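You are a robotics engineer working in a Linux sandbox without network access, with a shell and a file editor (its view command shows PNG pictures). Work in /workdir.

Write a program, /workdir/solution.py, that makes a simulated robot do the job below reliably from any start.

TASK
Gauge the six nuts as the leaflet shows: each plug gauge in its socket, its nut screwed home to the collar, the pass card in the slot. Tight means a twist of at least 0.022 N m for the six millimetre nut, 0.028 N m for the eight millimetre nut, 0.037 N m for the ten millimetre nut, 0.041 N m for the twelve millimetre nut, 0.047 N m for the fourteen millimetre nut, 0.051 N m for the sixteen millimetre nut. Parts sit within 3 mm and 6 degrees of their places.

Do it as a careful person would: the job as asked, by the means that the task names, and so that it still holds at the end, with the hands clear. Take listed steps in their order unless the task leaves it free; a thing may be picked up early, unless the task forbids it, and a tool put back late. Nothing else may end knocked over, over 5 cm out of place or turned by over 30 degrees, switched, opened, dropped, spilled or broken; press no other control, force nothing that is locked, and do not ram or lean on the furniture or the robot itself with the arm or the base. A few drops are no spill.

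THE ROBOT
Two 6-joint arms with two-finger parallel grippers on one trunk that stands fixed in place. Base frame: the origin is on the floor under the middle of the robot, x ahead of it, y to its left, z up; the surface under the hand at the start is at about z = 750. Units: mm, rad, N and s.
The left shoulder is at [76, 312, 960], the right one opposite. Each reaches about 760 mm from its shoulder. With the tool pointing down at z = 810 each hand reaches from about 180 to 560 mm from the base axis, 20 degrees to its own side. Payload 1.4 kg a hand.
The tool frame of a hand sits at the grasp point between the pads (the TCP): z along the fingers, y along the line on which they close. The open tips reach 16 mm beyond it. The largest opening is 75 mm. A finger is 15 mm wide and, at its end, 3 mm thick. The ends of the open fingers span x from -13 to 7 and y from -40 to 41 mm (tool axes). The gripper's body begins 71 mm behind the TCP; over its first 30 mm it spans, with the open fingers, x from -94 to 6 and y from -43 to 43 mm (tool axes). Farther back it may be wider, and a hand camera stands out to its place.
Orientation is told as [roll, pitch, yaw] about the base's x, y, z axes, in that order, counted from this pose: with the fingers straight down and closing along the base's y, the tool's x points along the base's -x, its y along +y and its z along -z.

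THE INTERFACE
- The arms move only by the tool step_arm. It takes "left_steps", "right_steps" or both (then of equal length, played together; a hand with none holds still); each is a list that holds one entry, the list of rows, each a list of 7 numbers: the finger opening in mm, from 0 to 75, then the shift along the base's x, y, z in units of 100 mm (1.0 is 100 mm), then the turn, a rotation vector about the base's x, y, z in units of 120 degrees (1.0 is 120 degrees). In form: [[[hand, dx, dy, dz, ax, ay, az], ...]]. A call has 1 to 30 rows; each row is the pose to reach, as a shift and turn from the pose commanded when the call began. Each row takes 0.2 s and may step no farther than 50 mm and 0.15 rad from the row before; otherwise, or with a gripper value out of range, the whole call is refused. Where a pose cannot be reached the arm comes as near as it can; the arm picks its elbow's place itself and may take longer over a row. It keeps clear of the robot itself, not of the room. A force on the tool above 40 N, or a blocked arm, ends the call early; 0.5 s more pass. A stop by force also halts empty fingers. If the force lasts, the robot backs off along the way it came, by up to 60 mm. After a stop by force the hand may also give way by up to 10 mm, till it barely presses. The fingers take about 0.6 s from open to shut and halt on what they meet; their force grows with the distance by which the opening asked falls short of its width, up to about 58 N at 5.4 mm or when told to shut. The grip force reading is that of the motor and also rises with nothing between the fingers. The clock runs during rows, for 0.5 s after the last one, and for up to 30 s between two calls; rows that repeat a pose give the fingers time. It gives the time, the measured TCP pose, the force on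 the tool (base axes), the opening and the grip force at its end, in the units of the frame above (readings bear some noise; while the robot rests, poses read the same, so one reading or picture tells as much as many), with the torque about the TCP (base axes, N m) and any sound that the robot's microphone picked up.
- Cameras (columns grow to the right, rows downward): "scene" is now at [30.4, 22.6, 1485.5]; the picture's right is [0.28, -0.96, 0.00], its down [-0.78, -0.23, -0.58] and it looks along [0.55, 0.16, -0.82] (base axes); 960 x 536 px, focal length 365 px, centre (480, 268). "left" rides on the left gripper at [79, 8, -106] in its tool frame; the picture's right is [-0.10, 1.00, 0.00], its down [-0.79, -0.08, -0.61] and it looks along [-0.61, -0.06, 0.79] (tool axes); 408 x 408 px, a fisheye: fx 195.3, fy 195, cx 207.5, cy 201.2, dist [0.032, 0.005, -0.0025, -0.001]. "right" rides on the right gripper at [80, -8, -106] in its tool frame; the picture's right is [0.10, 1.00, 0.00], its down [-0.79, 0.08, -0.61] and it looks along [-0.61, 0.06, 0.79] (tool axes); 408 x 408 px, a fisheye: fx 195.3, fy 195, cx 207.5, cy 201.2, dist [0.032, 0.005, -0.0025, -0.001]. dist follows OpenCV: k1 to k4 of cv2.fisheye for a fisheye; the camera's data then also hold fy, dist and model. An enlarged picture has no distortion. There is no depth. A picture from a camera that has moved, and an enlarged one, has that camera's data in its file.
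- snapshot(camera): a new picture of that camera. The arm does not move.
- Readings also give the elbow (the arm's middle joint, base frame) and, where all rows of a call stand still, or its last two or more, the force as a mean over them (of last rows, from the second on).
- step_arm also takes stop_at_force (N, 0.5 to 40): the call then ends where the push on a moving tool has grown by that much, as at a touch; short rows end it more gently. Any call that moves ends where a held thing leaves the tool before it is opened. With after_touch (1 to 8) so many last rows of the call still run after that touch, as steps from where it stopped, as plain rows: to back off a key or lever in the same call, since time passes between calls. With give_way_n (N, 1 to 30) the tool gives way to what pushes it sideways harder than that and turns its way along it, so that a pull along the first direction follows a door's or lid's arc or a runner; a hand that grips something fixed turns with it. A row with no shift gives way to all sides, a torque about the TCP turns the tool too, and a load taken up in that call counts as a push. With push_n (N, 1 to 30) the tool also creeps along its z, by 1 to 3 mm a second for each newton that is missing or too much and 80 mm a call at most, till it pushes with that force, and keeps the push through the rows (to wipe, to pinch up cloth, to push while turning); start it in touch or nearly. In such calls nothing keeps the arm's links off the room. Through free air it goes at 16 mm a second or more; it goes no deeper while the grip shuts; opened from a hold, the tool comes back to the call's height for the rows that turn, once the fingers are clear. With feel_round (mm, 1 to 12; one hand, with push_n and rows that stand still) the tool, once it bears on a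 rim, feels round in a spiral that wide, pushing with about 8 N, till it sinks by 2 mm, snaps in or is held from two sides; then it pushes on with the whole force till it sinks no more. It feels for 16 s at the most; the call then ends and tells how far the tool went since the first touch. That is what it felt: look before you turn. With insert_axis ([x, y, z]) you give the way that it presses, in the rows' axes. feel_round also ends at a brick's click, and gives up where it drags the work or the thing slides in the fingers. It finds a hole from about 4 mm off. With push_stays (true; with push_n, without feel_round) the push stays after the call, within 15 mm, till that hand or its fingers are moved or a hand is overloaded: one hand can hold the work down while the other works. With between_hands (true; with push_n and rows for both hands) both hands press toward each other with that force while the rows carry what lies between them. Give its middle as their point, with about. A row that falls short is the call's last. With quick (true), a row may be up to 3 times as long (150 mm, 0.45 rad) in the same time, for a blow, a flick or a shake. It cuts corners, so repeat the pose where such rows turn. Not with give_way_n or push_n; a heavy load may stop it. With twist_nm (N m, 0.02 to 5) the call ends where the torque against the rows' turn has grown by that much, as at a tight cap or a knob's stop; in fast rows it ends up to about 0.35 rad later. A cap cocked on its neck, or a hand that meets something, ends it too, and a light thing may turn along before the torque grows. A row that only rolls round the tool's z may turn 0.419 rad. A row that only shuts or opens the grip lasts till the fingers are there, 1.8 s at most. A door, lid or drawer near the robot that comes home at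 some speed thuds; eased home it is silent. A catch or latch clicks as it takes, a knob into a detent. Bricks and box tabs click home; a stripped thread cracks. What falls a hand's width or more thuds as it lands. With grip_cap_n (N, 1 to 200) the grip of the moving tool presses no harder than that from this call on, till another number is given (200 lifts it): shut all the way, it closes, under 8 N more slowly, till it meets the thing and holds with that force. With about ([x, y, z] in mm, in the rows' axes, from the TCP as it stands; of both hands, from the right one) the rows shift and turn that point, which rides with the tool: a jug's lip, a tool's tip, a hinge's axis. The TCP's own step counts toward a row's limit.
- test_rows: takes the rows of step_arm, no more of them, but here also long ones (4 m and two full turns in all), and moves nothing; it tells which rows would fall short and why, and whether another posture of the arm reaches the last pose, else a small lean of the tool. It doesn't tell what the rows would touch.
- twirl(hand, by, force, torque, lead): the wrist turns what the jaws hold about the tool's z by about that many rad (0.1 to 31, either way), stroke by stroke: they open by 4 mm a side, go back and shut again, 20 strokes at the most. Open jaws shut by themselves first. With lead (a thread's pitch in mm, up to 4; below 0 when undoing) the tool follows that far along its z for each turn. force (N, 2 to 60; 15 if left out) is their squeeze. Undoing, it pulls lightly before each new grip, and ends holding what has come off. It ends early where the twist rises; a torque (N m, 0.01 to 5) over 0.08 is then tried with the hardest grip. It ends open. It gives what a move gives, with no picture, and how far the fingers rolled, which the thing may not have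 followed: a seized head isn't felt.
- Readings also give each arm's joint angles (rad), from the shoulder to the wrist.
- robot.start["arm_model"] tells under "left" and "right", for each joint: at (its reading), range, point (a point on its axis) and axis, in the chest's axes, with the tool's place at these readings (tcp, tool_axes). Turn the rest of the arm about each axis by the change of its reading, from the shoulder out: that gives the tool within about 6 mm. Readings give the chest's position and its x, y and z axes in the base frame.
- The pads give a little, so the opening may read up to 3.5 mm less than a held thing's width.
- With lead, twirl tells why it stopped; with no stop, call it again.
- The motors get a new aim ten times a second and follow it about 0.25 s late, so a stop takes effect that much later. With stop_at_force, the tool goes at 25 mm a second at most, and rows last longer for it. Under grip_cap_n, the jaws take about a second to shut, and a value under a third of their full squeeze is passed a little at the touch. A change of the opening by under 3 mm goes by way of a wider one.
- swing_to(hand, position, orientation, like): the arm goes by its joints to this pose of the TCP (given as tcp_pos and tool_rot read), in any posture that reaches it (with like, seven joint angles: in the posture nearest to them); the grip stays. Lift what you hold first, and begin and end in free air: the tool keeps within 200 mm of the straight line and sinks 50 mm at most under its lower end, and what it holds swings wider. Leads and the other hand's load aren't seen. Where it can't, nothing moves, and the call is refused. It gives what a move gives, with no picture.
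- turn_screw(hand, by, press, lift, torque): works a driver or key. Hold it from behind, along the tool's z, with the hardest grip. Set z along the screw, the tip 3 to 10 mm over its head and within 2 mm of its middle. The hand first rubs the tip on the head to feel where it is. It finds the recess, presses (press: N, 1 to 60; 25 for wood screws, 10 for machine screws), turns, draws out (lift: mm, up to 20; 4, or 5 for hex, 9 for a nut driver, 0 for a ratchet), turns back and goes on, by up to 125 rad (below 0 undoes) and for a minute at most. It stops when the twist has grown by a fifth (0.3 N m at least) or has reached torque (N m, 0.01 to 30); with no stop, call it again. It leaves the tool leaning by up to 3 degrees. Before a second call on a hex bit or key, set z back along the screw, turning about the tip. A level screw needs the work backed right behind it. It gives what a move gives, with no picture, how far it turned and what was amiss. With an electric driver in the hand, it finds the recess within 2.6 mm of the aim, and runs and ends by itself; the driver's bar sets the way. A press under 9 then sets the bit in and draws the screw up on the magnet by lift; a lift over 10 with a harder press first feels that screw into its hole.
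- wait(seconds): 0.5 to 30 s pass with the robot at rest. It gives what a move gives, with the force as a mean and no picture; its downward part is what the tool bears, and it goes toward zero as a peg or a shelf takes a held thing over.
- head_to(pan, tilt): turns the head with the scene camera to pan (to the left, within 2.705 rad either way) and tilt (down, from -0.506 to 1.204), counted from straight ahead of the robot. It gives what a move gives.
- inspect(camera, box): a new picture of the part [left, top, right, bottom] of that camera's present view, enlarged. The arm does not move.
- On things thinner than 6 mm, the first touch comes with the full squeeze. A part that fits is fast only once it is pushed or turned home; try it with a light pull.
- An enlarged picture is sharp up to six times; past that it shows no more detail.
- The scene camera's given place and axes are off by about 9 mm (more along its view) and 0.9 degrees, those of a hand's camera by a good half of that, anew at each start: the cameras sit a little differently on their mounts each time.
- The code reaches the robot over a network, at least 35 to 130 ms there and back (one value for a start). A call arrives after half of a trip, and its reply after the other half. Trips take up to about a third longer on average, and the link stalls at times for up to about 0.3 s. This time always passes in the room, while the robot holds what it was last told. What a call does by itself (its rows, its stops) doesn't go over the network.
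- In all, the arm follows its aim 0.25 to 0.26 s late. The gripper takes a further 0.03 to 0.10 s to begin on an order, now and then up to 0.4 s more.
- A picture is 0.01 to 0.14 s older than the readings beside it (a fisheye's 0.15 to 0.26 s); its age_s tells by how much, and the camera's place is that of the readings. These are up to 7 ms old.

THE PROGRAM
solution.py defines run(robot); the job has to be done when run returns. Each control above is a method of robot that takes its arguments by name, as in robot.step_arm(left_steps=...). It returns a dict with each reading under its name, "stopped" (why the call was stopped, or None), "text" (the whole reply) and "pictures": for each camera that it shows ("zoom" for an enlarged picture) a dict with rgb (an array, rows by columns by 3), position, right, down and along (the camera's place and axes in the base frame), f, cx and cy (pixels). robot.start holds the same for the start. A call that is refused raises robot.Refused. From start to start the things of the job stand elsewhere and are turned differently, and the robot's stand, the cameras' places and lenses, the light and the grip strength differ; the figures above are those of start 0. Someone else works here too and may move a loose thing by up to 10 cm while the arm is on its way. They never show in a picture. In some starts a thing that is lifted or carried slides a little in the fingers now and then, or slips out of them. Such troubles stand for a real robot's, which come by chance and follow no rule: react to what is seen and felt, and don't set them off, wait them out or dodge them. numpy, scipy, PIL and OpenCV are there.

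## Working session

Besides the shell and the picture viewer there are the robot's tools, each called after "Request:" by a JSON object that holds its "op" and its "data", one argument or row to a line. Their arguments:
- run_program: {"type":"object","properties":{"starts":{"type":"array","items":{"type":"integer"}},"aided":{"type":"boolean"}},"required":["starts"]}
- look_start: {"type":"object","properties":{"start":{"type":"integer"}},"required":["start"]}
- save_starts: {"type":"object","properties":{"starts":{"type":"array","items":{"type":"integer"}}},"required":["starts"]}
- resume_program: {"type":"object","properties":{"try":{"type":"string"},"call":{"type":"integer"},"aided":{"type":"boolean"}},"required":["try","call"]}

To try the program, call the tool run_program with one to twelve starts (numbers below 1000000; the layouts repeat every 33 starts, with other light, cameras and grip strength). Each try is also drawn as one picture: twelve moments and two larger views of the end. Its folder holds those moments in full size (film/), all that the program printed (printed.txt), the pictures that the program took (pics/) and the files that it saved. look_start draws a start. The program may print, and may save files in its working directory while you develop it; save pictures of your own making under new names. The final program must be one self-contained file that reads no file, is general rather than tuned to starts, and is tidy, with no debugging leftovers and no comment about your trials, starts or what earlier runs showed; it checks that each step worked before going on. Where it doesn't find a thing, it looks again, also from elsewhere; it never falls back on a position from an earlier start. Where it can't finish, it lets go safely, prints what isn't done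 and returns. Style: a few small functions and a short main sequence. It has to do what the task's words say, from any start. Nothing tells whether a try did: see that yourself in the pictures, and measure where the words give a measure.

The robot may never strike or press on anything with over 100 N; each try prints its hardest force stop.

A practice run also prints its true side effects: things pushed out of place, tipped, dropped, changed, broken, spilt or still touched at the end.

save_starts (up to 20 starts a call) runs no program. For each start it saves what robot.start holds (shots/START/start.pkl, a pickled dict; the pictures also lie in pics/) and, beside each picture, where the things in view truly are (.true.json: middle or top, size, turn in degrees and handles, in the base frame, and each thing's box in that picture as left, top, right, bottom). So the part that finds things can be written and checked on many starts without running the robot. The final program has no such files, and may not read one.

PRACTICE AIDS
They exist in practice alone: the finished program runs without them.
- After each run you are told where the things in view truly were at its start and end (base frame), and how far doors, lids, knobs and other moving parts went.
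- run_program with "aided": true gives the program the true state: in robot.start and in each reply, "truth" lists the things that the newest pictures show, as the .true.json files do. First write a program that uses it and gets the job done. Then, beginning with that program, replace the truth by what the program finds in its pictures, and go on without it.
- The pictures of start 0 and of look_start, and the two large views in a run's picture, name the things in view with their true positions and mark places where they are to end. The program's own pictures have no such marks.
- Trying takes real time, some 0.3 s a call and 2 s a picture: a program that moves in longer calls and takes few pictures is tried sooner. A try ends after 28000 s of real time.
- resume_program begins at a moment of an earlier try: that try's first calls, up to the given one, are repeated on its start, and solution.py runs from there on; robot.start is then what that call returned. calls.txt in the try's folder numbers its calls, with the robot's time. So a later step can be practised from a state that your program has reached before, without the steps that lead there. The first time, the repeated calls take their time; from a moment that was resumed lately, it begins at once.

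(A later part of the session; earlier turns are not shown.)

Request:
{"op": "run_program", "data": {
  "starts": [66,67,68,69,70,71,72,73,74,75,76,77],
  "aided": true
}}

```text
start 66: the program ran to its end; ended at 11 s after 11 calls; force stops 0; side effects: none; picture: runs/011_start66/film.png
truly, at the start (base frame, mm): white plug gauge middle [509.0, 216.0, 793.0], turned -70.0 degrees; yellow plug gauge middle [406.0, 179.0, 794.0], turned -70.0 degrees; red plug gauge middle [458.0, 198.0, 795.0], turned -70.0 degrees; green plug gauge middle [490.0, 269.0, 795.0], turned -70.0 degrees; blue plug gauge middle [387.0, 232.0, 796.0], turned -70.0 degrees; purple plug gauge middle [438.0, 250.0, 796.0], turned -70.0 degrees; green pass card middle [347.0, 188.0, 787.0], turned -70.0 degrees; six millimetre nut middle [450.0, -294.0, 762.0], turned 41.0 degrees; eight millimetre nut middle [506.0, -230.0, 765.0], turned -105.0 degrees; ten millimetre nut middle [539.0, -240.0, 768.0], turned -87.0 degrees; twelve millimetre nut middle [429.0, -245.0, 771.0], turned -87.0 degrees; fourteen millimetre nut middle [494.0, -279.0, 774.0], turned -77.0 degrees; sixteen millimetre nut middle [541.0, -292.0, 777.0], turned -87.0 degrees; small open cardboard box middle [503.0, -543.0, 867.0], turned 90.0 degrees; first off tray middle [485.0, -269.0, 758.0], turned -87.0 degrees; wooden gauge holder middle [425.0, 215.0, 763.0], turned -70.0 degrees
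truly, at the end (base frame, mm): white plug gauge middle [509.0, 216.0, 793.0], turned -70.0 degrees; yellow plug gauge middle [406.0, 179.0, 794.0], turned -70.0 degrees; red plug gauge middle [458.0, 198.0, 795.0], turned -70.0 degrees; green plug gauge middle [490.0, 269.0, 795.0], turned -70.0 degrees; blue plug gauge middle [387.0, 232.0, 796.0], turned -70.0 degrees; purple plug gauge middle [438.0, 250.0, 796.0], turned -70.0 degrees; green pass card middle [347.0, 188.0, 787.0], turned -70.0 degrees; six millimetre nut middle [450.0, -294.0, 762.0], turned 41.0 degrees; eight millimetre nut middle [506.0, -230.0, 765.0], turned -105.0 degrees; ten millimetre nut middle [539.0, -240.0, 768.0], turned -87.0 degrees; twelve millimetre nut middle [429.0, -245.0, 771.0], turned -87.0 degrees; fourteen millimetre nut middle [494.0, -279.0, 774.0], turned -77.0 degrees; sixteen millimetre nut middle [541.0, -292.0, 777.0], turned -87.0 degrees; small open cardboard box middle [503.0, -543.0, 867.0], turned 90.0 degrees; wooden gauge holder middle [425.0, 215.0, 763.0], turned -70.0 degrees; first off tray middle [485.0, -269.0, 758.0], turned -87.0 degrees
CHECKPOINT survey 11
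[]

start 67: the program ran to its end; ended at 13 s after 12 calls; force stops 0; side effects: none; picture: runs/011_start67/film.png
truly, at the start (base frame, mm): white plug gauge middle [471.0, 25.0, 793.0], turned -75.0 degrees; yellow plug gauge middle [365.0, -3.0, 794.0], turned -75.0 degrees; red plug gauge middle [418.0, 11.0, 795.0], turned -75.0 degrees; green plug gauge middle [457.0, 80.0, 795.0], turned -75.0 degrees; blue plug gauge middle [350.0, 51.0, 796.0], turned -75.0 degrees; purple plug gauge middle [404.0, 65.0, 796.0], turned -75.0 degrees; green pass card middle [307.0, 11.0, 787.0], turned -75.0 degrees; six millimetre nut middle [356.0, -481.0, 762.0], turned -135.0 degrees; eight millimetre nut middle [403.0, -368.0, 765.0], turned -177.0 degrees; ten millimetre nut middle [452.0, -361.0, 768.0], turned 85.0 degrees; twelve millimetre nut middle [342.0, -411.0, 771.0], turned -64.0 degrees; fourteen millimetre nut middle [414.0, -434.0, 774.0], turned -64.0 degrees; sixteen millimetre nut middle [460.0, -409.0, 777.0], turned 33.0 degrees; first off tray middle [403.0, -410.0, 758.0], turned -64.0 degrees; wooden gauge holder middle [387.0, 32.0, 763.0], turned -75.0 degrees
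truly, at the end (base frame, mm): white plug gauge middle [471.0, 25.0, 793.0], turned -75.0 degrees; yellow plug gauge middle [365.0, -3.0, 794.0], turned -75.0 degrees; red plug gauge middle [418.0, 11.0, 795.0], turned -75.0 degrees; green plug gauge middle [457.0, 80.0, 795.0], turned -75.0 degrees; blue plug gauge middle [350.0, 51.0, 796.0], turned -75.0 degrees; purple plug gauge middle [404.0, 65.0, 796.0], turned -75.0 degrees; green pass card middle [307.0, 11.0, 787.0], turned -75.0 degrees; six millimetre nut middle [356.0, -481.0, 762.0], turned -135.0 degrees; eight millimetre nut middle [403.0, -368.0, 765.0], turned -177.0 degrees; ten millimetre nut middle [452.0, -361.0, 768.0], turned 85.0 degrees; twelve millimetre nut middle [342.0, -411.0, 771.0], turned -64.0 degrees; fourteen millimetre nut middle [414.0, -434.0, 774.0], turned -64.0 degrees; sixteen millimetre nut middle [460.0, -409.0, 777.0], turned 33.0 degrees; first off tray middle [403.0, -410.0, 758.0], turned -64.0 degrees; small open cardboard box middle [503.0, -693.0, 867.0], turned 90.0 degrees
CHECKPOINT survey 12
[]

start 68: the program ran to its end; ended at 11 s after 11 calls; force stops 0; side effects: none; picture: runs/011_start68/film.png
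truly, at the start (base frame, mm): white plug gauge middle [561.0, 125.0, 793.0], turned -87.0 degrees; yellow plug gauge middle [451.0, 118.0, 794.0], turned -87.0 degrees; red plug gauge middle [506.0, 122.0, 795.0], turned -87.0 degrees; green plug gauge middle [558.0, 181.0, 795.0], turned -87.0 degrees; blue plug gauge middle [448.0, 174.0, 796.0], turned -87.0 degrees; purple plug gauge middle [503.0, 178.0, 796.0], turned -87.0 degrees; green pass card middle [398.0, 143.0, 787.0], turned -87.0 degrees; six millimetre nut middle [317.0, -388.0, 762.0], turned 162.0 degrees; eight millimetre nut middle [392.0, -322.0, 765.0], turned 109.0 degrees; ten millimetre nut middle [442.0, -298.0, 768.0], turned 38.0 degrees; twelve millimetre nut middle [323.0, -340.0, 771.0], turned 149.0 degrees; fourteen millimetre nut middle [351.0, -378.0, 774.0], turned -95.0 degrees; sixteen millimetre nut middle [434.0, -343.0, 777.0], turned -77.0 degrees; first off tray middle [374.0, -330.0, 758.0], turned -77.0 degrees; small open cardboard box middle [503.0, -643.0, 867.0], turned 90.0 degrees; wooden gauge holder middle [480.0, 148.0, 763.0], turned -87.0 degrees
truly, at the end (base frame, mm): white plug gauge middle [561.0, 125.0, 793.0], turned -87.0 degrees; yellow plug gauge middle [451.0, 118.0, 794.0], turned -87.0 degrees; red plug gauge middle [506.0, 122.0, 795.0], turned -87.0 degrees; green plug gauge middle [558.0, 181.0, 795.0], turned -87.0 degrees; blue plug gauge middle [448.0, 174.0, 796.0], turned -87.0 degrees; purple plug gauge middle [503.0, 178.0, 796.0], turned -87.0 degrees; green pass card middle [398.0, 143.0, 787.0], turned -87.0 degrees; six millimetre nut middle [317.0, -388.0, 762.0], turned 162.0 degrees; eight millimetre nut middle [392.0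, -322.0, 765.0], turned 109.0 degrees; ten millimetre nut middle [442.0, -298.0, 768.0], turned 38.0 degrees; twelve millimetre nut middle [323.0, -340.0, 771.0], turned 149.0 degrees; fourteen millimetre nut middle [351.0, -378.0, 774.0], turned -95.0 degrees; sixteen millimetre nut middle [434.0, -343.0, 777.0], turned -77.0 degrees; first off tray middle [374.0, -330.0, 758.0], turned -77.0 degrees; small open cardboard box middle [503.0, -643.0, 867.0], turned 90.0 degrees
CHECKPOINT survey 11
[]

start 69: the program ran to its end; ended at 12 s after 11 calls; force stops 0; side effects: none; picture: runs/011_start69/film.png
truly, at the start (base frame, mm): white plug gauge middle [520.0, 124.0, 793.0], turned -77.0 degrees; yellow plug gauge middle [413.0, 99.0, 794.0], turned -77.0 degrees; red plug gauge middle [467.0, 111.0, 795.0], turned -77.0 degrees; green plug gauge middle [507.0, 178.0, 795.0], turned -77.0 degrees; blue plug gauge middle [400.0, 153.0, 796.0], turned -77.0 degrees; purple plug gauge middle [454.0, 166.0, 796.0], turned -77.0 degrees; green pass card middle [356.0, 114.0, 787.0], turned -77.0 degrees; six millimetre nut middle [318.0, -448.0, 762.0], turned -78.0 degrees; eight millimetre nut middle [361.0, -386.0, 765.0], turned -78.0 degrees; ten millimetre nut middle [432.0, -365.0, 768.0], turned -105.0 degrees; twelve millimetre nut middle [307.0, -398.0, 771.0], turned -78.0 degrees; fourteen millimetre nut middle [372.0, -437.0, 774.0], turned -78.0 degrees; sixteen millimetre nut middle [426.0, -426.0, 777.0], turned -78.0 degrees; first off tray middle [367.0, -412.0, 758.0], turned -78.0 degrees; leaflet middle [636.0, -216.0, 883.0], turned -91.0 degrees; wooden gauge holder middle [436.0, 133.0, 763.0], turned -77.0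 degrees
truly, at the end (base frame, mm): white plug gauge middle [520.0, 124.0, 793.0], turned -77.0 degrees; yellow plug gauge middle [413.0, 99.0, 794.0], turned -77.0 degrees; red plug gauge middle [467.0, 111.0, 795.0], turned -77.0 degrees; green plug gauge middle [507.0, 178.0, 795.0], turned -77.0 degrees; blue plug gauge middle [400.0, 153.0, 796.0], turned -77.0 degrees; purple plug gauge middle [454.0, 166.0, 796.0], turned -77.0 degrees; green pass card middle [356.0, 114.0, 787.0], turned -77.0 degrees; six millimetre nut middle [318.0, -448.0, 762.0], turned -78.0 degrees; eight millimetre nut middle [361.0, -386.0, 765.0], turned -78.0 degrees; ten millimetre nut middle [432.0, -365.0, 768.0], turned -105.0 degrees; twelve millimetre nut middle [307.0, -398.0, 771.0], turned -78.0 degrees; fourteen millimetre nut middle [372.0, -437.0, 774.0], turned -78.0 degrees; sixteen millimetre nut middle [426.0, -426.0, 777.0], turned -78.0 degrees; first off tray middle [367.0, -412.0, 758.0], turned -78.0 degrees; small open cardboard box middle [453.0, -693.0, 867.0], turned 90.0 degrees
CHECKPOINT survey 11
[]

start 70: the program ran to its end; ended at 12 s after 11 calls; force stops 0; side effects: none; picture: runs/011_start70/film.png
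truly, at the start (base frame, mm): white plug gauge middle [531.0, 137.0, 793.0], turned -91.0 degrees; yellow plug gauge middle [421.0, 139.0, 794.0], turned -91.0 degrees; red plug gauge middle [476.0, 138.0, 795.0], turned -91.0 degrees; green plug gauge middle [532.0, 193.0, 795.0], turned -91.0 degrees; blue plug gauge middle [422.0, 195.0, 796.0], turned -91.0 degrees; purple plug gauge middle [477.0, 194.0, 796.0], turned -91.0 degrees; green pass card middle [370.0, 168.0, 787.0], turned -91.0 degrees; six millimetre nut middle [312.0, -367.0, 762.0], turned -121.0 degrees; eight millimetre nut middle [396.0, -325.0, 765.0], turned -99.0 degrees; ten millimetre nut middle [450.0, -316.0, 768.0], turned -33.0 degrees; twelve millimetre nut middle [322.0, -333.0, 771.0], turned -13.0 degrees; fourteen millimetre nut middle [381.0, -364.0, 774.0], turned 6.0 degrees; sixteen millimetre nut middle [443.0, -385.0, 777.0], turned -99.0 degrees; first off tray middle [392.0, -351.0, 758.0], turned -99.0 degrees; wooden gauge holder middle [452.0, 167.0, 763.0], turned -91.0 degrees; leaflet middle [668.0, -125.0, 883.0], turned -96.0 degrees
truly, at the end (base frame, mm): white plug gauge middle [531.0, 137.0, 793.0], turned -91.0 degrees; yellow plug gauge middle [421.0, 139.0, 794.0], turned -91.0 degrees; red plug gauge middle [476.0, 138.0, 795.0], turned -91.0 degrees; green plug gauge middle [532.0, 193.0, 795.0], turned -91.0 degrees; blue plug gauge middle [422.0, 195.0, 796.0], turned -91.0 degrees; purple plug gauge middle [477.0, 194.0, 796.0], turned -91.0 degrees; green pass card middle [370.0, 168.0, 787.0], turned -91.0 degrees; six millimetre nut middle [312.0, -367.0, 762.0], turned -121.0 degrees; eight millimetre nut middle [396.0, -325.0, 765.0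], turned -99.0 degrees; ten millimetre nut middle [450.0, -316.0, 768.0], turned -33.0 degrees; twelve millimetre nut middle [322.0, -333.0, 771.0], turned -13.0 degrees; fourteen millimetre nut middle [381.0, -364.0, 774.0], turned 6.0 degrees; sixteen millimetre nut middle [443.0, -385.0, 777.0], turned -99.0 degrees; small open cardboard box middle [453.0, -643.0, 867.0], turned 90.0 degrees; first off tray middle [392.0, -351.0, 758.0], turned -99.0 degrees
CHECKPOINT survey 11
[]

start 71: the program ran to its end; ended at 10 s after 11 calls; force stops 0; side effects: none; picture: runs/011_start71/film.png
truly, at the start (base frame, mm): white plug gauge middle [547.0, 146.0, 793.0], turned -67.0 degrees; yellow plug gauge middle [445.0, 103.0, 794.0], turned -67.0 degrees; red plug gauge middle [496.0, 124.0, 795.0], turned -67.0 degrees; green plug gauge middle [525.0, 197.0, 795.0], turned -67.0 degrees; blue plug gauge middle [424.0, 155.0, 796.0], turned -67.0 degrees; purple plug gauge middle [474.0, 176.0, 796.0], turned -67.0 degrees; green pass card middle [387.0, 109.0, 787.0], turned -67.0 degrees; six millimetre nut middle [455.0, -305.0, 762.0], turned -100.0 degrees; eight millimetre nut middle [503.0, -270.0, 765.0], turned -98.0 degrees; ten millimetre nut middle [533.0, -267.0, 768.0], turned -9.0 degrees; twelve millimetre nut middle [450.0, -250.0, 771.0], turned 27.0 degrees; fourteen millimetre nut middle [509.0, -314.0, 774.0], turned -100.0 degrees; sixteen millimetre nut middle [564.0, -324.0, 777.0], turned -100.0 degrees; small open cardboard box middle [553.0, -593.0, 867.0], turned 90.0 degrees; first off tray middle [514.0, -289.0, 758.0], turned -100.0 degrees; wooden gauge holder middle [462.0, 140.0, 763.0], turned -67.0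 degrees
truly, at the end (base frame, mm): white plug gauge middle [547.0, 146.0, 793.0], turned -67.0 degrees; yellow plug gauge middle [445.0, 103.0, 794.0], turned -67.0 degrees; red plug gauge middle [496.0, 124.0, 795.0], turned -67.0 degrees; green plug gauge middle [525.0, 197.0, 795.0], turned -67.0 degrees; blue plug gauge middle [424.0, 155.0, 796.0], turned -67.0 degrees; purple plug gauge middle [474.0, 176.0, 796.0], turned -67.0 degrees; green pass card middle [387.0, 109.0, 787.0], turned -67.0 degrees; six millimetre nut middle [455.0, -305.0, 762.0], turned -100.0 degrees; eight millimetre nut middle [503.0, -270.0, 765.0], turned -98.0 degrees; ten millimetre nut middle [533.0, -267.0, 768.0], turned -9.0 degrees; twelve millimetre nut middle [450.0, -250.0, 771.0], turned 27.0 degrees; fourteen millimetre nut middle [509.0, -314.0, 774.0], turned -100.0 degrees; sixteen millimetre nut middle [564.0, -324.0, 777.0], turned -100.0 degrees; small open cardboard box middle [553.0, -593.0, 867.0], turned 90.0 degrees
CHECKPOINT survey 11
[]

start 72: the program ran to its end; ended at 10 s after 11 calls; force stops 0; side effects: none; picture: runs/011_start72/film.png
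truly, at the start (base frame, mm): white plug gauge middle [551.0, 44.0, 793.0], turned -101.0 degrees; yellow plug gauge middle [443.0, 65.0, 794.0], turned -101.0 degrees; red plug gauge middle [497.0, 54.0, 795.0], turned -101.0 degrees; green plug gauge middle [562.0, 99.0, 795.0], turned -101.0 degrees; blue plug gauge middle [454.0, 120.0, 796.0], turned -101.0 degrees; purple plug gauge middle [508.0, 109.0, 796.0], turned -101.0 degrees; green pass card middle [397.0, 102.0, 787.0], turned -101.0 degrees; six millimetre nut middle [438.0, -411.0, 762.0], turned 105.0 degrees; eight millimetre nut middle [518.0, -382.0, 765.0], turned -126.0 degrees; ten millimetre nut middle [563.0, -415.0, 768.0], turned -126.0 degrees; twelve millimetre nut middle [446.0, -359.0, 771.0], turned -61.0 degrees; fourteen millimetre nut middle [488.0, -424.0, 774.0], turned -126.0 degrees; sixteen millimetre nut middle [532.0, -457.0, 777.0], turned -126.0 degrees; first off tray middle [503.0, -403.0, 758.0], turned -126.0 degrees; small open cardboard box middle [553.0, -693.0, 867.0], turned 90.0 degrees; wooden gauge holder middle [478.0, 86.0, 763.0], turned -101.0 degrees
truly, at the end (base frame, mm): white plug gauge middle [551.0, 44.0, 793.0], turned -101.0 degrees; yellow plug gauge middle [443.0, 65.0, 794.0], turned -101.0 degrees; red plug gauge middle [497.0, 54.0, 795.0], turned -101.0 degrees; green plug gauge middle [562.0, 99.0, 795.0], turned -101.0 degrees; blue plug gauge middle [454.0, 120.0, 796.0], turned -101.0 degrees; purple plug gauge middle [508.0, 109.0, 796.0], turned -101.0 degrees; green pass card middle [397.0, 102.0, 787.0], turned -101.0 degrees; six millimetre nut middle [438.0, -411.0, 762.0], turned 105.0 degrees; eight millimetre nut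 middle [518.0, -382.0, 765.0], turned -126.0 degrees; ten millimetre nut middle [563.0, -415.0, 768.0], turned -126.0 degrees; twelve millimetre nut middle [446.0, -359.0, 771.0], turned -61.0 degrees; fourteen millimetre nut middle [488.0, -424.0, 774.0], turned -126.0 degrees; sixteen millimetre nut middle [532.0, -457.0, 777.0], turned -126.0 degrees; first off tray middle [503.0, -403.0, 758.0], turned -126.0 degrees; small open cardboard box middle [553.0, -693.0, 867.0], turned 90.0 degrees
CHECKPOINT survey 11
[]

start 73: the program ran to its end; ended at 12 s after 11 calls; force stops 0; side effects: none; picture: runs/011_start73/film.png
truly, at the start (base frame, mm): white plug gauge middle [479.0, 129.0, 793.0], turned -87.0 degrees; yellow plug gauge middle [369.0, 123.0, 794.0], turned -87.0 degrees; red plug gauge middle [424.0, 126.0, 795.0], turned -87.0 degrees; green plug gauge middle [476.0, 185.0, 795.0], turned -87.0 degrees; blue plug gauge middle [366.0, 179.0, 796.0], turned -87.0 degrees; purple plug gauge middle [421.0, 182.0, 796.0], turned -87.0 degrees; green pass card middle [315.0, 148.0, 787.0], turned -87.0 degrees; six millimetre nut middle [375.0, -290.0, 762.0], turned 27.0 degrees; eight millimetre nut middle [479.0, -262.0, 765.0], turned -92.0 degrees; ten millimetre nut middle [511.0, -256.0, 768.0], turned -95.0 degrees; twelve millimetre nut middle [415.0, -233.0, 771.0], turned -69.0 degrees; fourteen millimetre nut middle [412.0, -291.0, 774.0], turned -94.0 degrees; sixteen millimetre nut middle [506.0, -308.0, 777.0], turned -95.0 degrees; first off tray middle [454.0, -278.0, 758.0], turned -95.0 degrees; wooden gauge holder middle [397.0, 153.0, 763.0], turned -87.0 degrees; small open cardboard box middle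 [503.0, -593.0, 867.0], turned 90.0 degrees
truly, at the end (base frame, mm): white plug gauge middle [479.0, 129.0, 793.0], turned -87.0 degrees; yellow plug gauge middle [369.0, 123.0, 794.0], turned -87.0 degrees; red plug gauge middle [424.0, 126.0, 795.0], turned -87.0 degrees; green plug gauge middle [476.0, 185.0, 795.0], turned -87.0 degrees; blue plug gauge middle [366.0, 179.0, 796.0], turned -87.0 degrees; purple plug gauge middle [421.0, 182.0, 796.0], turned -87.0 degrees; green pass card middle [315.0, 148.0, 787.0], turned -87.0 degrees; six millimetre nut middle [375.0, -290.0, 762.0], turned 27.0 degrees; eight millimetre nut middle [479.0, -262.0, 765.0], turned -92.0 degrees; ten millimetre nut middle [511.0, -256.0, 768.0], turned -95.0 degrees; twelve millimetre nut middle [415.0, -233.0, 771.0], turned -69.0 degrees; fourteen millimetre nut middle [412.0, -291.0, 774.0], turned -94.0 degrees; sixteen millimetre nut middle [506.0, -308.0, 777.0], turned -95.0 degrees; small open cardboard box middle [503.0, -593.0, 867.0], turned 90.0 degrees; first off tray middle [454.0, -278.0, 758.0], turned -95.0 degrees
CHECKPOINT survey 11
[]

start 74: the program ran to its end; ended at 14 s after 12 calls; force stops 0; side effects: none; picture: runs/011_start74/film.png
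truly, at the start (base frame, mm): white plug gauge middle [541.0, 129.0, 793.0], turned -74.0 degrees; yellow plug gauge middle [436.0, 98.0, 794.0], turned -74.0 degrees; red plug gauge middle [488.0, 114.0, 795.0], turned -74.0 degrees; green plug gauge middle [526.0, 183.0, 795.0], turned -74.0 degrees; blue plug gauge middle [420.0, 152.0, 796.0], turned -74.0 degrees; purple plug gauge middle [473.0, 167.0, 796.0], turned -74.0 degrees; green pass card middle [378.0, 111.0, 787.0], turned -74.0 degrees; six millimetre nut middle [424.0, -338.0, 762.0], turned -22.0 degrees; eight millimetre nut middle [463.0, -311.0, 765.0], turned -179.0 degrees; ten millimetre nut middle [527.0, -313.0, 768.0], turned -81.0 degrees; twelve millimetre nut middle [431.0, -309.0, 771.0], turned -99.0 degrees; fourteen millimetre nut middle [422.0, -374.0, 774.0], turned -102.0 degrees; sixteen millimetre nut middle [545.0, -379.0, 777.0], turned -134.0 degrees; first off tray middle [481.0, -343.0, 758.0], turned -99.0 degrees; wooden gauge holder middle [457.0, 134.0, 763.0], turned -74.0 degrees; leaflet middle [711.0, -165.0, 883.0], turned -91.0 degrees
truly, at the end (base frame, mm): white plug gauge middle [541.0, 129.0, 793.0], turned -74.0 degrees; yellow plug gauge middle [436.0, 98.0, 794.0], turned -74.0 degrees; red plug gauge middle [488.0, 114.0, 795.0], turned -74.0 degrees; green plug gauge middle [526.0, 183.0, 795.0], turned -74.0 degrees; blue plug gauge middle [420.0, 152.0, 796.0], turned -74.0 degrees; purple plug gauge middle [473.0, 167.0, 796.0], turned -74.0 degrees; green pass card middle [378.0, 111.0, 787.0], turned -74.0 degrees; six millimetre nut middle [424.0, -338.0, 762.0], turned -22.0 degrees; eight millimetre nut middle [463.0, -311.0, 765.0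], turned -179.0 degrees; ten millimetre nut middle [527.0, -313.0, 768.0], turned -81.0 degrees; twelve millimetre nut middle [431.0, -309.0, 771.0], turned -99.0 degrees; fourteen millimetre nut middle [422.0, -374.0, 774.0], turned -102.0 degrees; sixteen millimetre nut middle [545.0, -379.0, 777.0], turned -134.0 degrees; first off tray middle [481.0, -343.0, 758.0], turned -99.0 degrees; small open cardboard box middle [553.0, -643.0, 867.0], turned 90.0 degrees
CHECKPOINT survey 12
[]

start 75: the program ran to its end; ended at 11 s after 12 calls; force stops 0; side effects: none; picture: runs/011_start75/film.png
truly, at the start (base frame, mm): white plug gauge middle [594.0, 161.0, 793.0], turned -120.0 degrees; yellow plug gauge middle [499.0, 216.0, 794.0], turned -120.0 degrees; red plug gauge middle [547.0, 189.0, 795.0], turned -120.0 degrees; green plug gauge middle [622.0, 209.0, 795.0], turned -120.0 degrees; blue plug gauge middle [527.0, 265.0, 796.0], turned -120.0 degrees; purple plug gauge middle [575.0, 237.0, 796.0], turned -120.0 degrees; green pass card middle [468.0, 267.0, 787.0], turned -120.0 degrees; six millimetre nut middle [420.0, -234.0, 762.0], turned -100.0 degrees; eight millimetre nut middle [483.0, -193.0, 765.0], turned -100.0 degrees; ten millimetre nut middle [537.0, -203.0, 768.0], turned -100.0 degrees; twelve millimetre nut middle [416.0, -181.0, 771.0], turned 129.0 degrees; fourteen millimetre nut middle [474.0, -244.0, 774.0], turned -100.0 degrees; sixteen millimetre nut middle [544.0, -249.0, 777.0], turned 18.0 degrees; small open cardboard box middle [553.0, -543.0, 867.0], turned 90.0 degrees; first off tray middle [478.0, -219.0, 758.0], turned -100.0 degrees
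truly, at the end (base frame, mm): white plug gauge middle [594.0, 161.0, 793.0], turned -120.0 degrees; yellow plug gauge middle [499.0, 216.0, 794.0], turned -120.0 degrees; red plug gauge middle [547.0, 189.0, 795.0], turned -120.0 degrees; green plug gauge middle [622.0, 209.0, 795.0], turned -120.0 degrees; blue plug gauge middle [527.0, 265.0, 796.0], turned -120.0 degrees; purple plug gauge middle [575.0, 237.0, 796.0], turned -120.0 degrees; green pass card middle [468.0, 267.0, 787.0], turned -120.0 degrees; six millimetre nut middle [420.0, -234.0, 762.0], turned -100.0 degrees; eight millimetre nut middle [483.0, -193.0, 765.0], turned -100.0 degrees; ten millimetre nut middle [537.0, -203.0, 768.0], turned -100.0 degrees; twelve millimetre nut middle [416.0, -181.0, 771.0], turned 129.0 degrees; fourteen millimetre nut middle [474.0, -244.0, 774.0], turned -100.0 degrees; sixteen millimetre nut middle [544.0, -249.0, 777.0], turned 18.0 degrees; small open cardboard box middle [553.0, -543.0, 867.0], turned 90.0 degrees
CHECKPOINT survey 12
[]

start 76: the program ran to its end; ended at 12 s after 12 calls; force stops 0; side effects: none; picture: runs/011_start76/film.png
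truly, at the start (base frame, mm): white plug gauge middle [513.0, 31.0, 793.0], turned -104.0 degrees; yellow plug gauge middle [406.0, 58.0, 794.0], turned -104.0 degrees; red plug gauge middle [460.0, 45.0, 795.0], turned -104.0 degrees; green plug gauge middle [527.0, 85.0, 795.0], turned -104.0 degrees; blue plug gauge middle [420.0, 113.0, 796.0], turned -104.0 degrees; purple plug gauge middle [474.0, 99.0, 796.0], turned -104.0 degrees; green pass card middle [363.0, 98.0, 787.0], turned -104.0 degrees; six millimetre nut middle [540.0, -434.0, 762.0], turned 54.0 degrees; eight millimetre nut middle [561.0, -353.0, 765.0], turned 166.0 degrees; ten millimetre nut middle [589.0, -367.0, 768.0], turned -100.0 degrees; twelve millimetre nut middle [486.0, -365.0, 771.0], turned -86.0 degrees; fourteen millimetre nut middle [530.0, -394.0, 774.0], turned 72.0 degrees; sixteen millimetre nut middle [579.0, -419.0, 777.0], turned -100.0 degrees; small open cardboard box middle [553.0, -693.0, 867.0], turned 90.0 degrees; first off tray middle [530.0, -383.0, 758.0], turned -100.0 degrees; wooden gauge holder middle [442.0, 78.0, 763.0], turned -104.0 degrees
truly, at the end (base frame, mm): white plug gauge middle [513.0, 31.0, 793.0], turned -104.0 degrees; yellow plug gauge middle [406.0, 58.0, 794.0], turned -104.0 degrees; red plug gauge middle [460.0, 45.0, 795.0], turned -104.0 degrees; green plug gauge middle [527.0, 85.0, 795.0], turned -104.0 degrees; blue plug gauge middle [420.0, 113.0, 796.0], turned -104.0 degrees; purple plug gauge middle [474.0, 99.0, 796.0], turned -104.0 degrees; green pass card middle [363.0, 98.0, 787.0], turned -104.0 degrees; six millimetre nut middle [540.0, -434.0, 762.0], turned 54.0 degrees; eight millimetre nut middle [561.0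, -353.0, 765.0], turned 166.0 degrees; ten millimetre nut middle [589.0, -367.0, 768.0], turned -100.0 degrees; twelve millimetre nut middle [486.0, -365.0, 771.0], turned -86.0 degrees; fourteen millimetre nut middle [530.0, -394.0, 774.0], turned 72.0 degrees; sixteen millimetre nut middle [579.0, -419.0, 777.0], turned -100.0 degrees; first off tray middle [530.0, -383.0, 758.0], turned -100.0 degrees; small open cardboard box middle [553.0, -693.0, 867.0], turned 90.0 degrees
CHECKPOINT survey 12
[]

start 77: the program ran to its end; ended at 13 s after 11 calls; force stops 0; side effects: none; picture: runs/011_start77/film.png
truly, at the start (base frame, mm): white plug gauge middle [495.0, 130.0, 793.0], turned -101.0 degrees; yellow plug gauge middle [387.0, 151.0, 794.0], turned -101.0 degrees; red plug gauge middle [441.0, 140.0, 795.0], turned -101.0 degrees; green plug gauge middle [506.0, 185.0, 795.0], turned -101.0 degrees; blue plug gauge middle [398.0, 206.0, 796.0], turned -101.0 degrees; purple plug gauge middle [452.0, 196.0, 796.0], turned -101.0 degrees; green pass card middle [341.0, 188.0, 787.0], turned -101.0 degrees; six millimetre nut middle [442.0, -440.0, 762.0], turned 52.0 degrees; eight millimetre nut middle [460.0, -338.0, 765.0], turned 116.0 degrees; ten millimetre nut middle [514.0, -316.0, 768.0], turned -55.0 degrees; twelve millimetre nut middle [427.0, -390.0, 771.0], turned 128.0 degrees; fourteen millimetre nut middle [499.0, -390.0, 774.0], turned -55.0 degrees; sixteen millimetre nut middle [544.0, -359.0, 777.0], turned -55.0 degrees; first off tray middle [484.0, -369.0, 758.0], turned -55.0 degrees; wooden gauge holder middle [422.0, 173.0, 763.0], turned -101.0 degrees; leaflet middle [728.0, -76.0, 883.0], turned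 -88.0 degrees
truly, at the end (base frame, mm): white plug gauge middle [495.0, 130.0, 793.0], turned -101.0 degrees; yellow plug gauge middle [387.0, 151.0, 794.0], turned -101.0 degrees; red plug gauge middle [441.0, 140.0, 795.0], turned -101.0 degrees; green plug gauge middle [506.0, 185.0, 795.0], turned -101.0 degrees; blue plug gauge middle [398.0, 206.0, 796.0], turned -101.0 degrees; purple plug gauge middle [452.0, 196.0, 796.0], turned -101.0 degrees; green pass card middle [341.0, 188.0, 787.0], turned -101.0 degrees; six millimetre nut middle [442.0, -440.0, 762.0], turned 52.0 degrees; eight millimetre nut middle [460.0, -338.0, 765.0], turned 116.0 degrees; ten millimetre nut middle [514.0, -316.0, 768.0], turned -55.0 degrees; twelve millimetre nut middle [427.0, -390.0, 771.0], turned 128.0 degrees; fourteen millimetre nut middle [499.0, -390.0, 774.0], turned -55.0 degrees; sixteen millimetre nut middle [544.0, -359.0, 777.0], turned -55.0 degrees; small open cardboard box middle [503.0, -643.0, 867.0], turned 90.0 degrees; first off tray middle [484.0, -369.0, 758.0], turned -55.0 degrees
CHECKPOINT survey 11
[]
```

```bash
cd /workdir; ls; ls dev; wc -l dev/*.py; cat solution.py
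```

```text
dev
pics
runs
shots
solution.py
start0
__pycache__
arm0.py
build.sh
core.py
dev.py
dims.pkl
dims.py
dims2.py
fing0.py
fing1.py
fix0.py
fix6.pkl
fix6.py
fric0.py
g.pkl
kin0.py
kin1.py
kin2.py
mont.py
ortho0.py
p1_geom.py
p2_models.py
p3_vision.py
p4_survey.py
p5_arm.py
p6_plan.py
t_wide.py
tools.py
util.py
vis0.py
vm.py
    83 dev/arm0.py
   755 dev/core.py
    43 dev/dev.py
    22 dev/dims.py
    48 dev/dims2.py
    34 dev/fing0.py
    78 dev/fing1.py
    37 dev/fix0.py
    24 dev/fix6.py
    19 dev/fric0.py
    23 dev/kin0.py
    47 dev/kin1.py
    23 dev/kin2.py
    16 dev/mont.py
    13 dev/ortho0.py
    62 dev/p1_geom.py
   134 dev/p2_models.py
   149 dev/p3_vision.py
   150 dev/p4_survey.py
   163 dev/p5_arm.py
    97 dev/p6_plan.py
    12 dev/t_wide.py
    27 dev/tools.py
    16 dev/util.py
   106 dev/vis0.py
    10 dev/vm.py
  2191 total
import sys; sys.path.insert(0,'/workdir/dev')
from dev import *
def run(robot):
    rb=Log(robot)
    arms={h:Arm(rb,h) for h in ('left','right')}
    for a in arms.values():
        a.go(hand_pose((190,480*a.side,1000),0,0)); a.calibrate()
    rb.head_to(pan=-0.12,tilt=1.0)
    b=Bench(rb); b.survey()
    checkpoint(rb,'survey',(b,arms)); rb.save()
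    print([t.name for t in b.things if t.pose is None])
```

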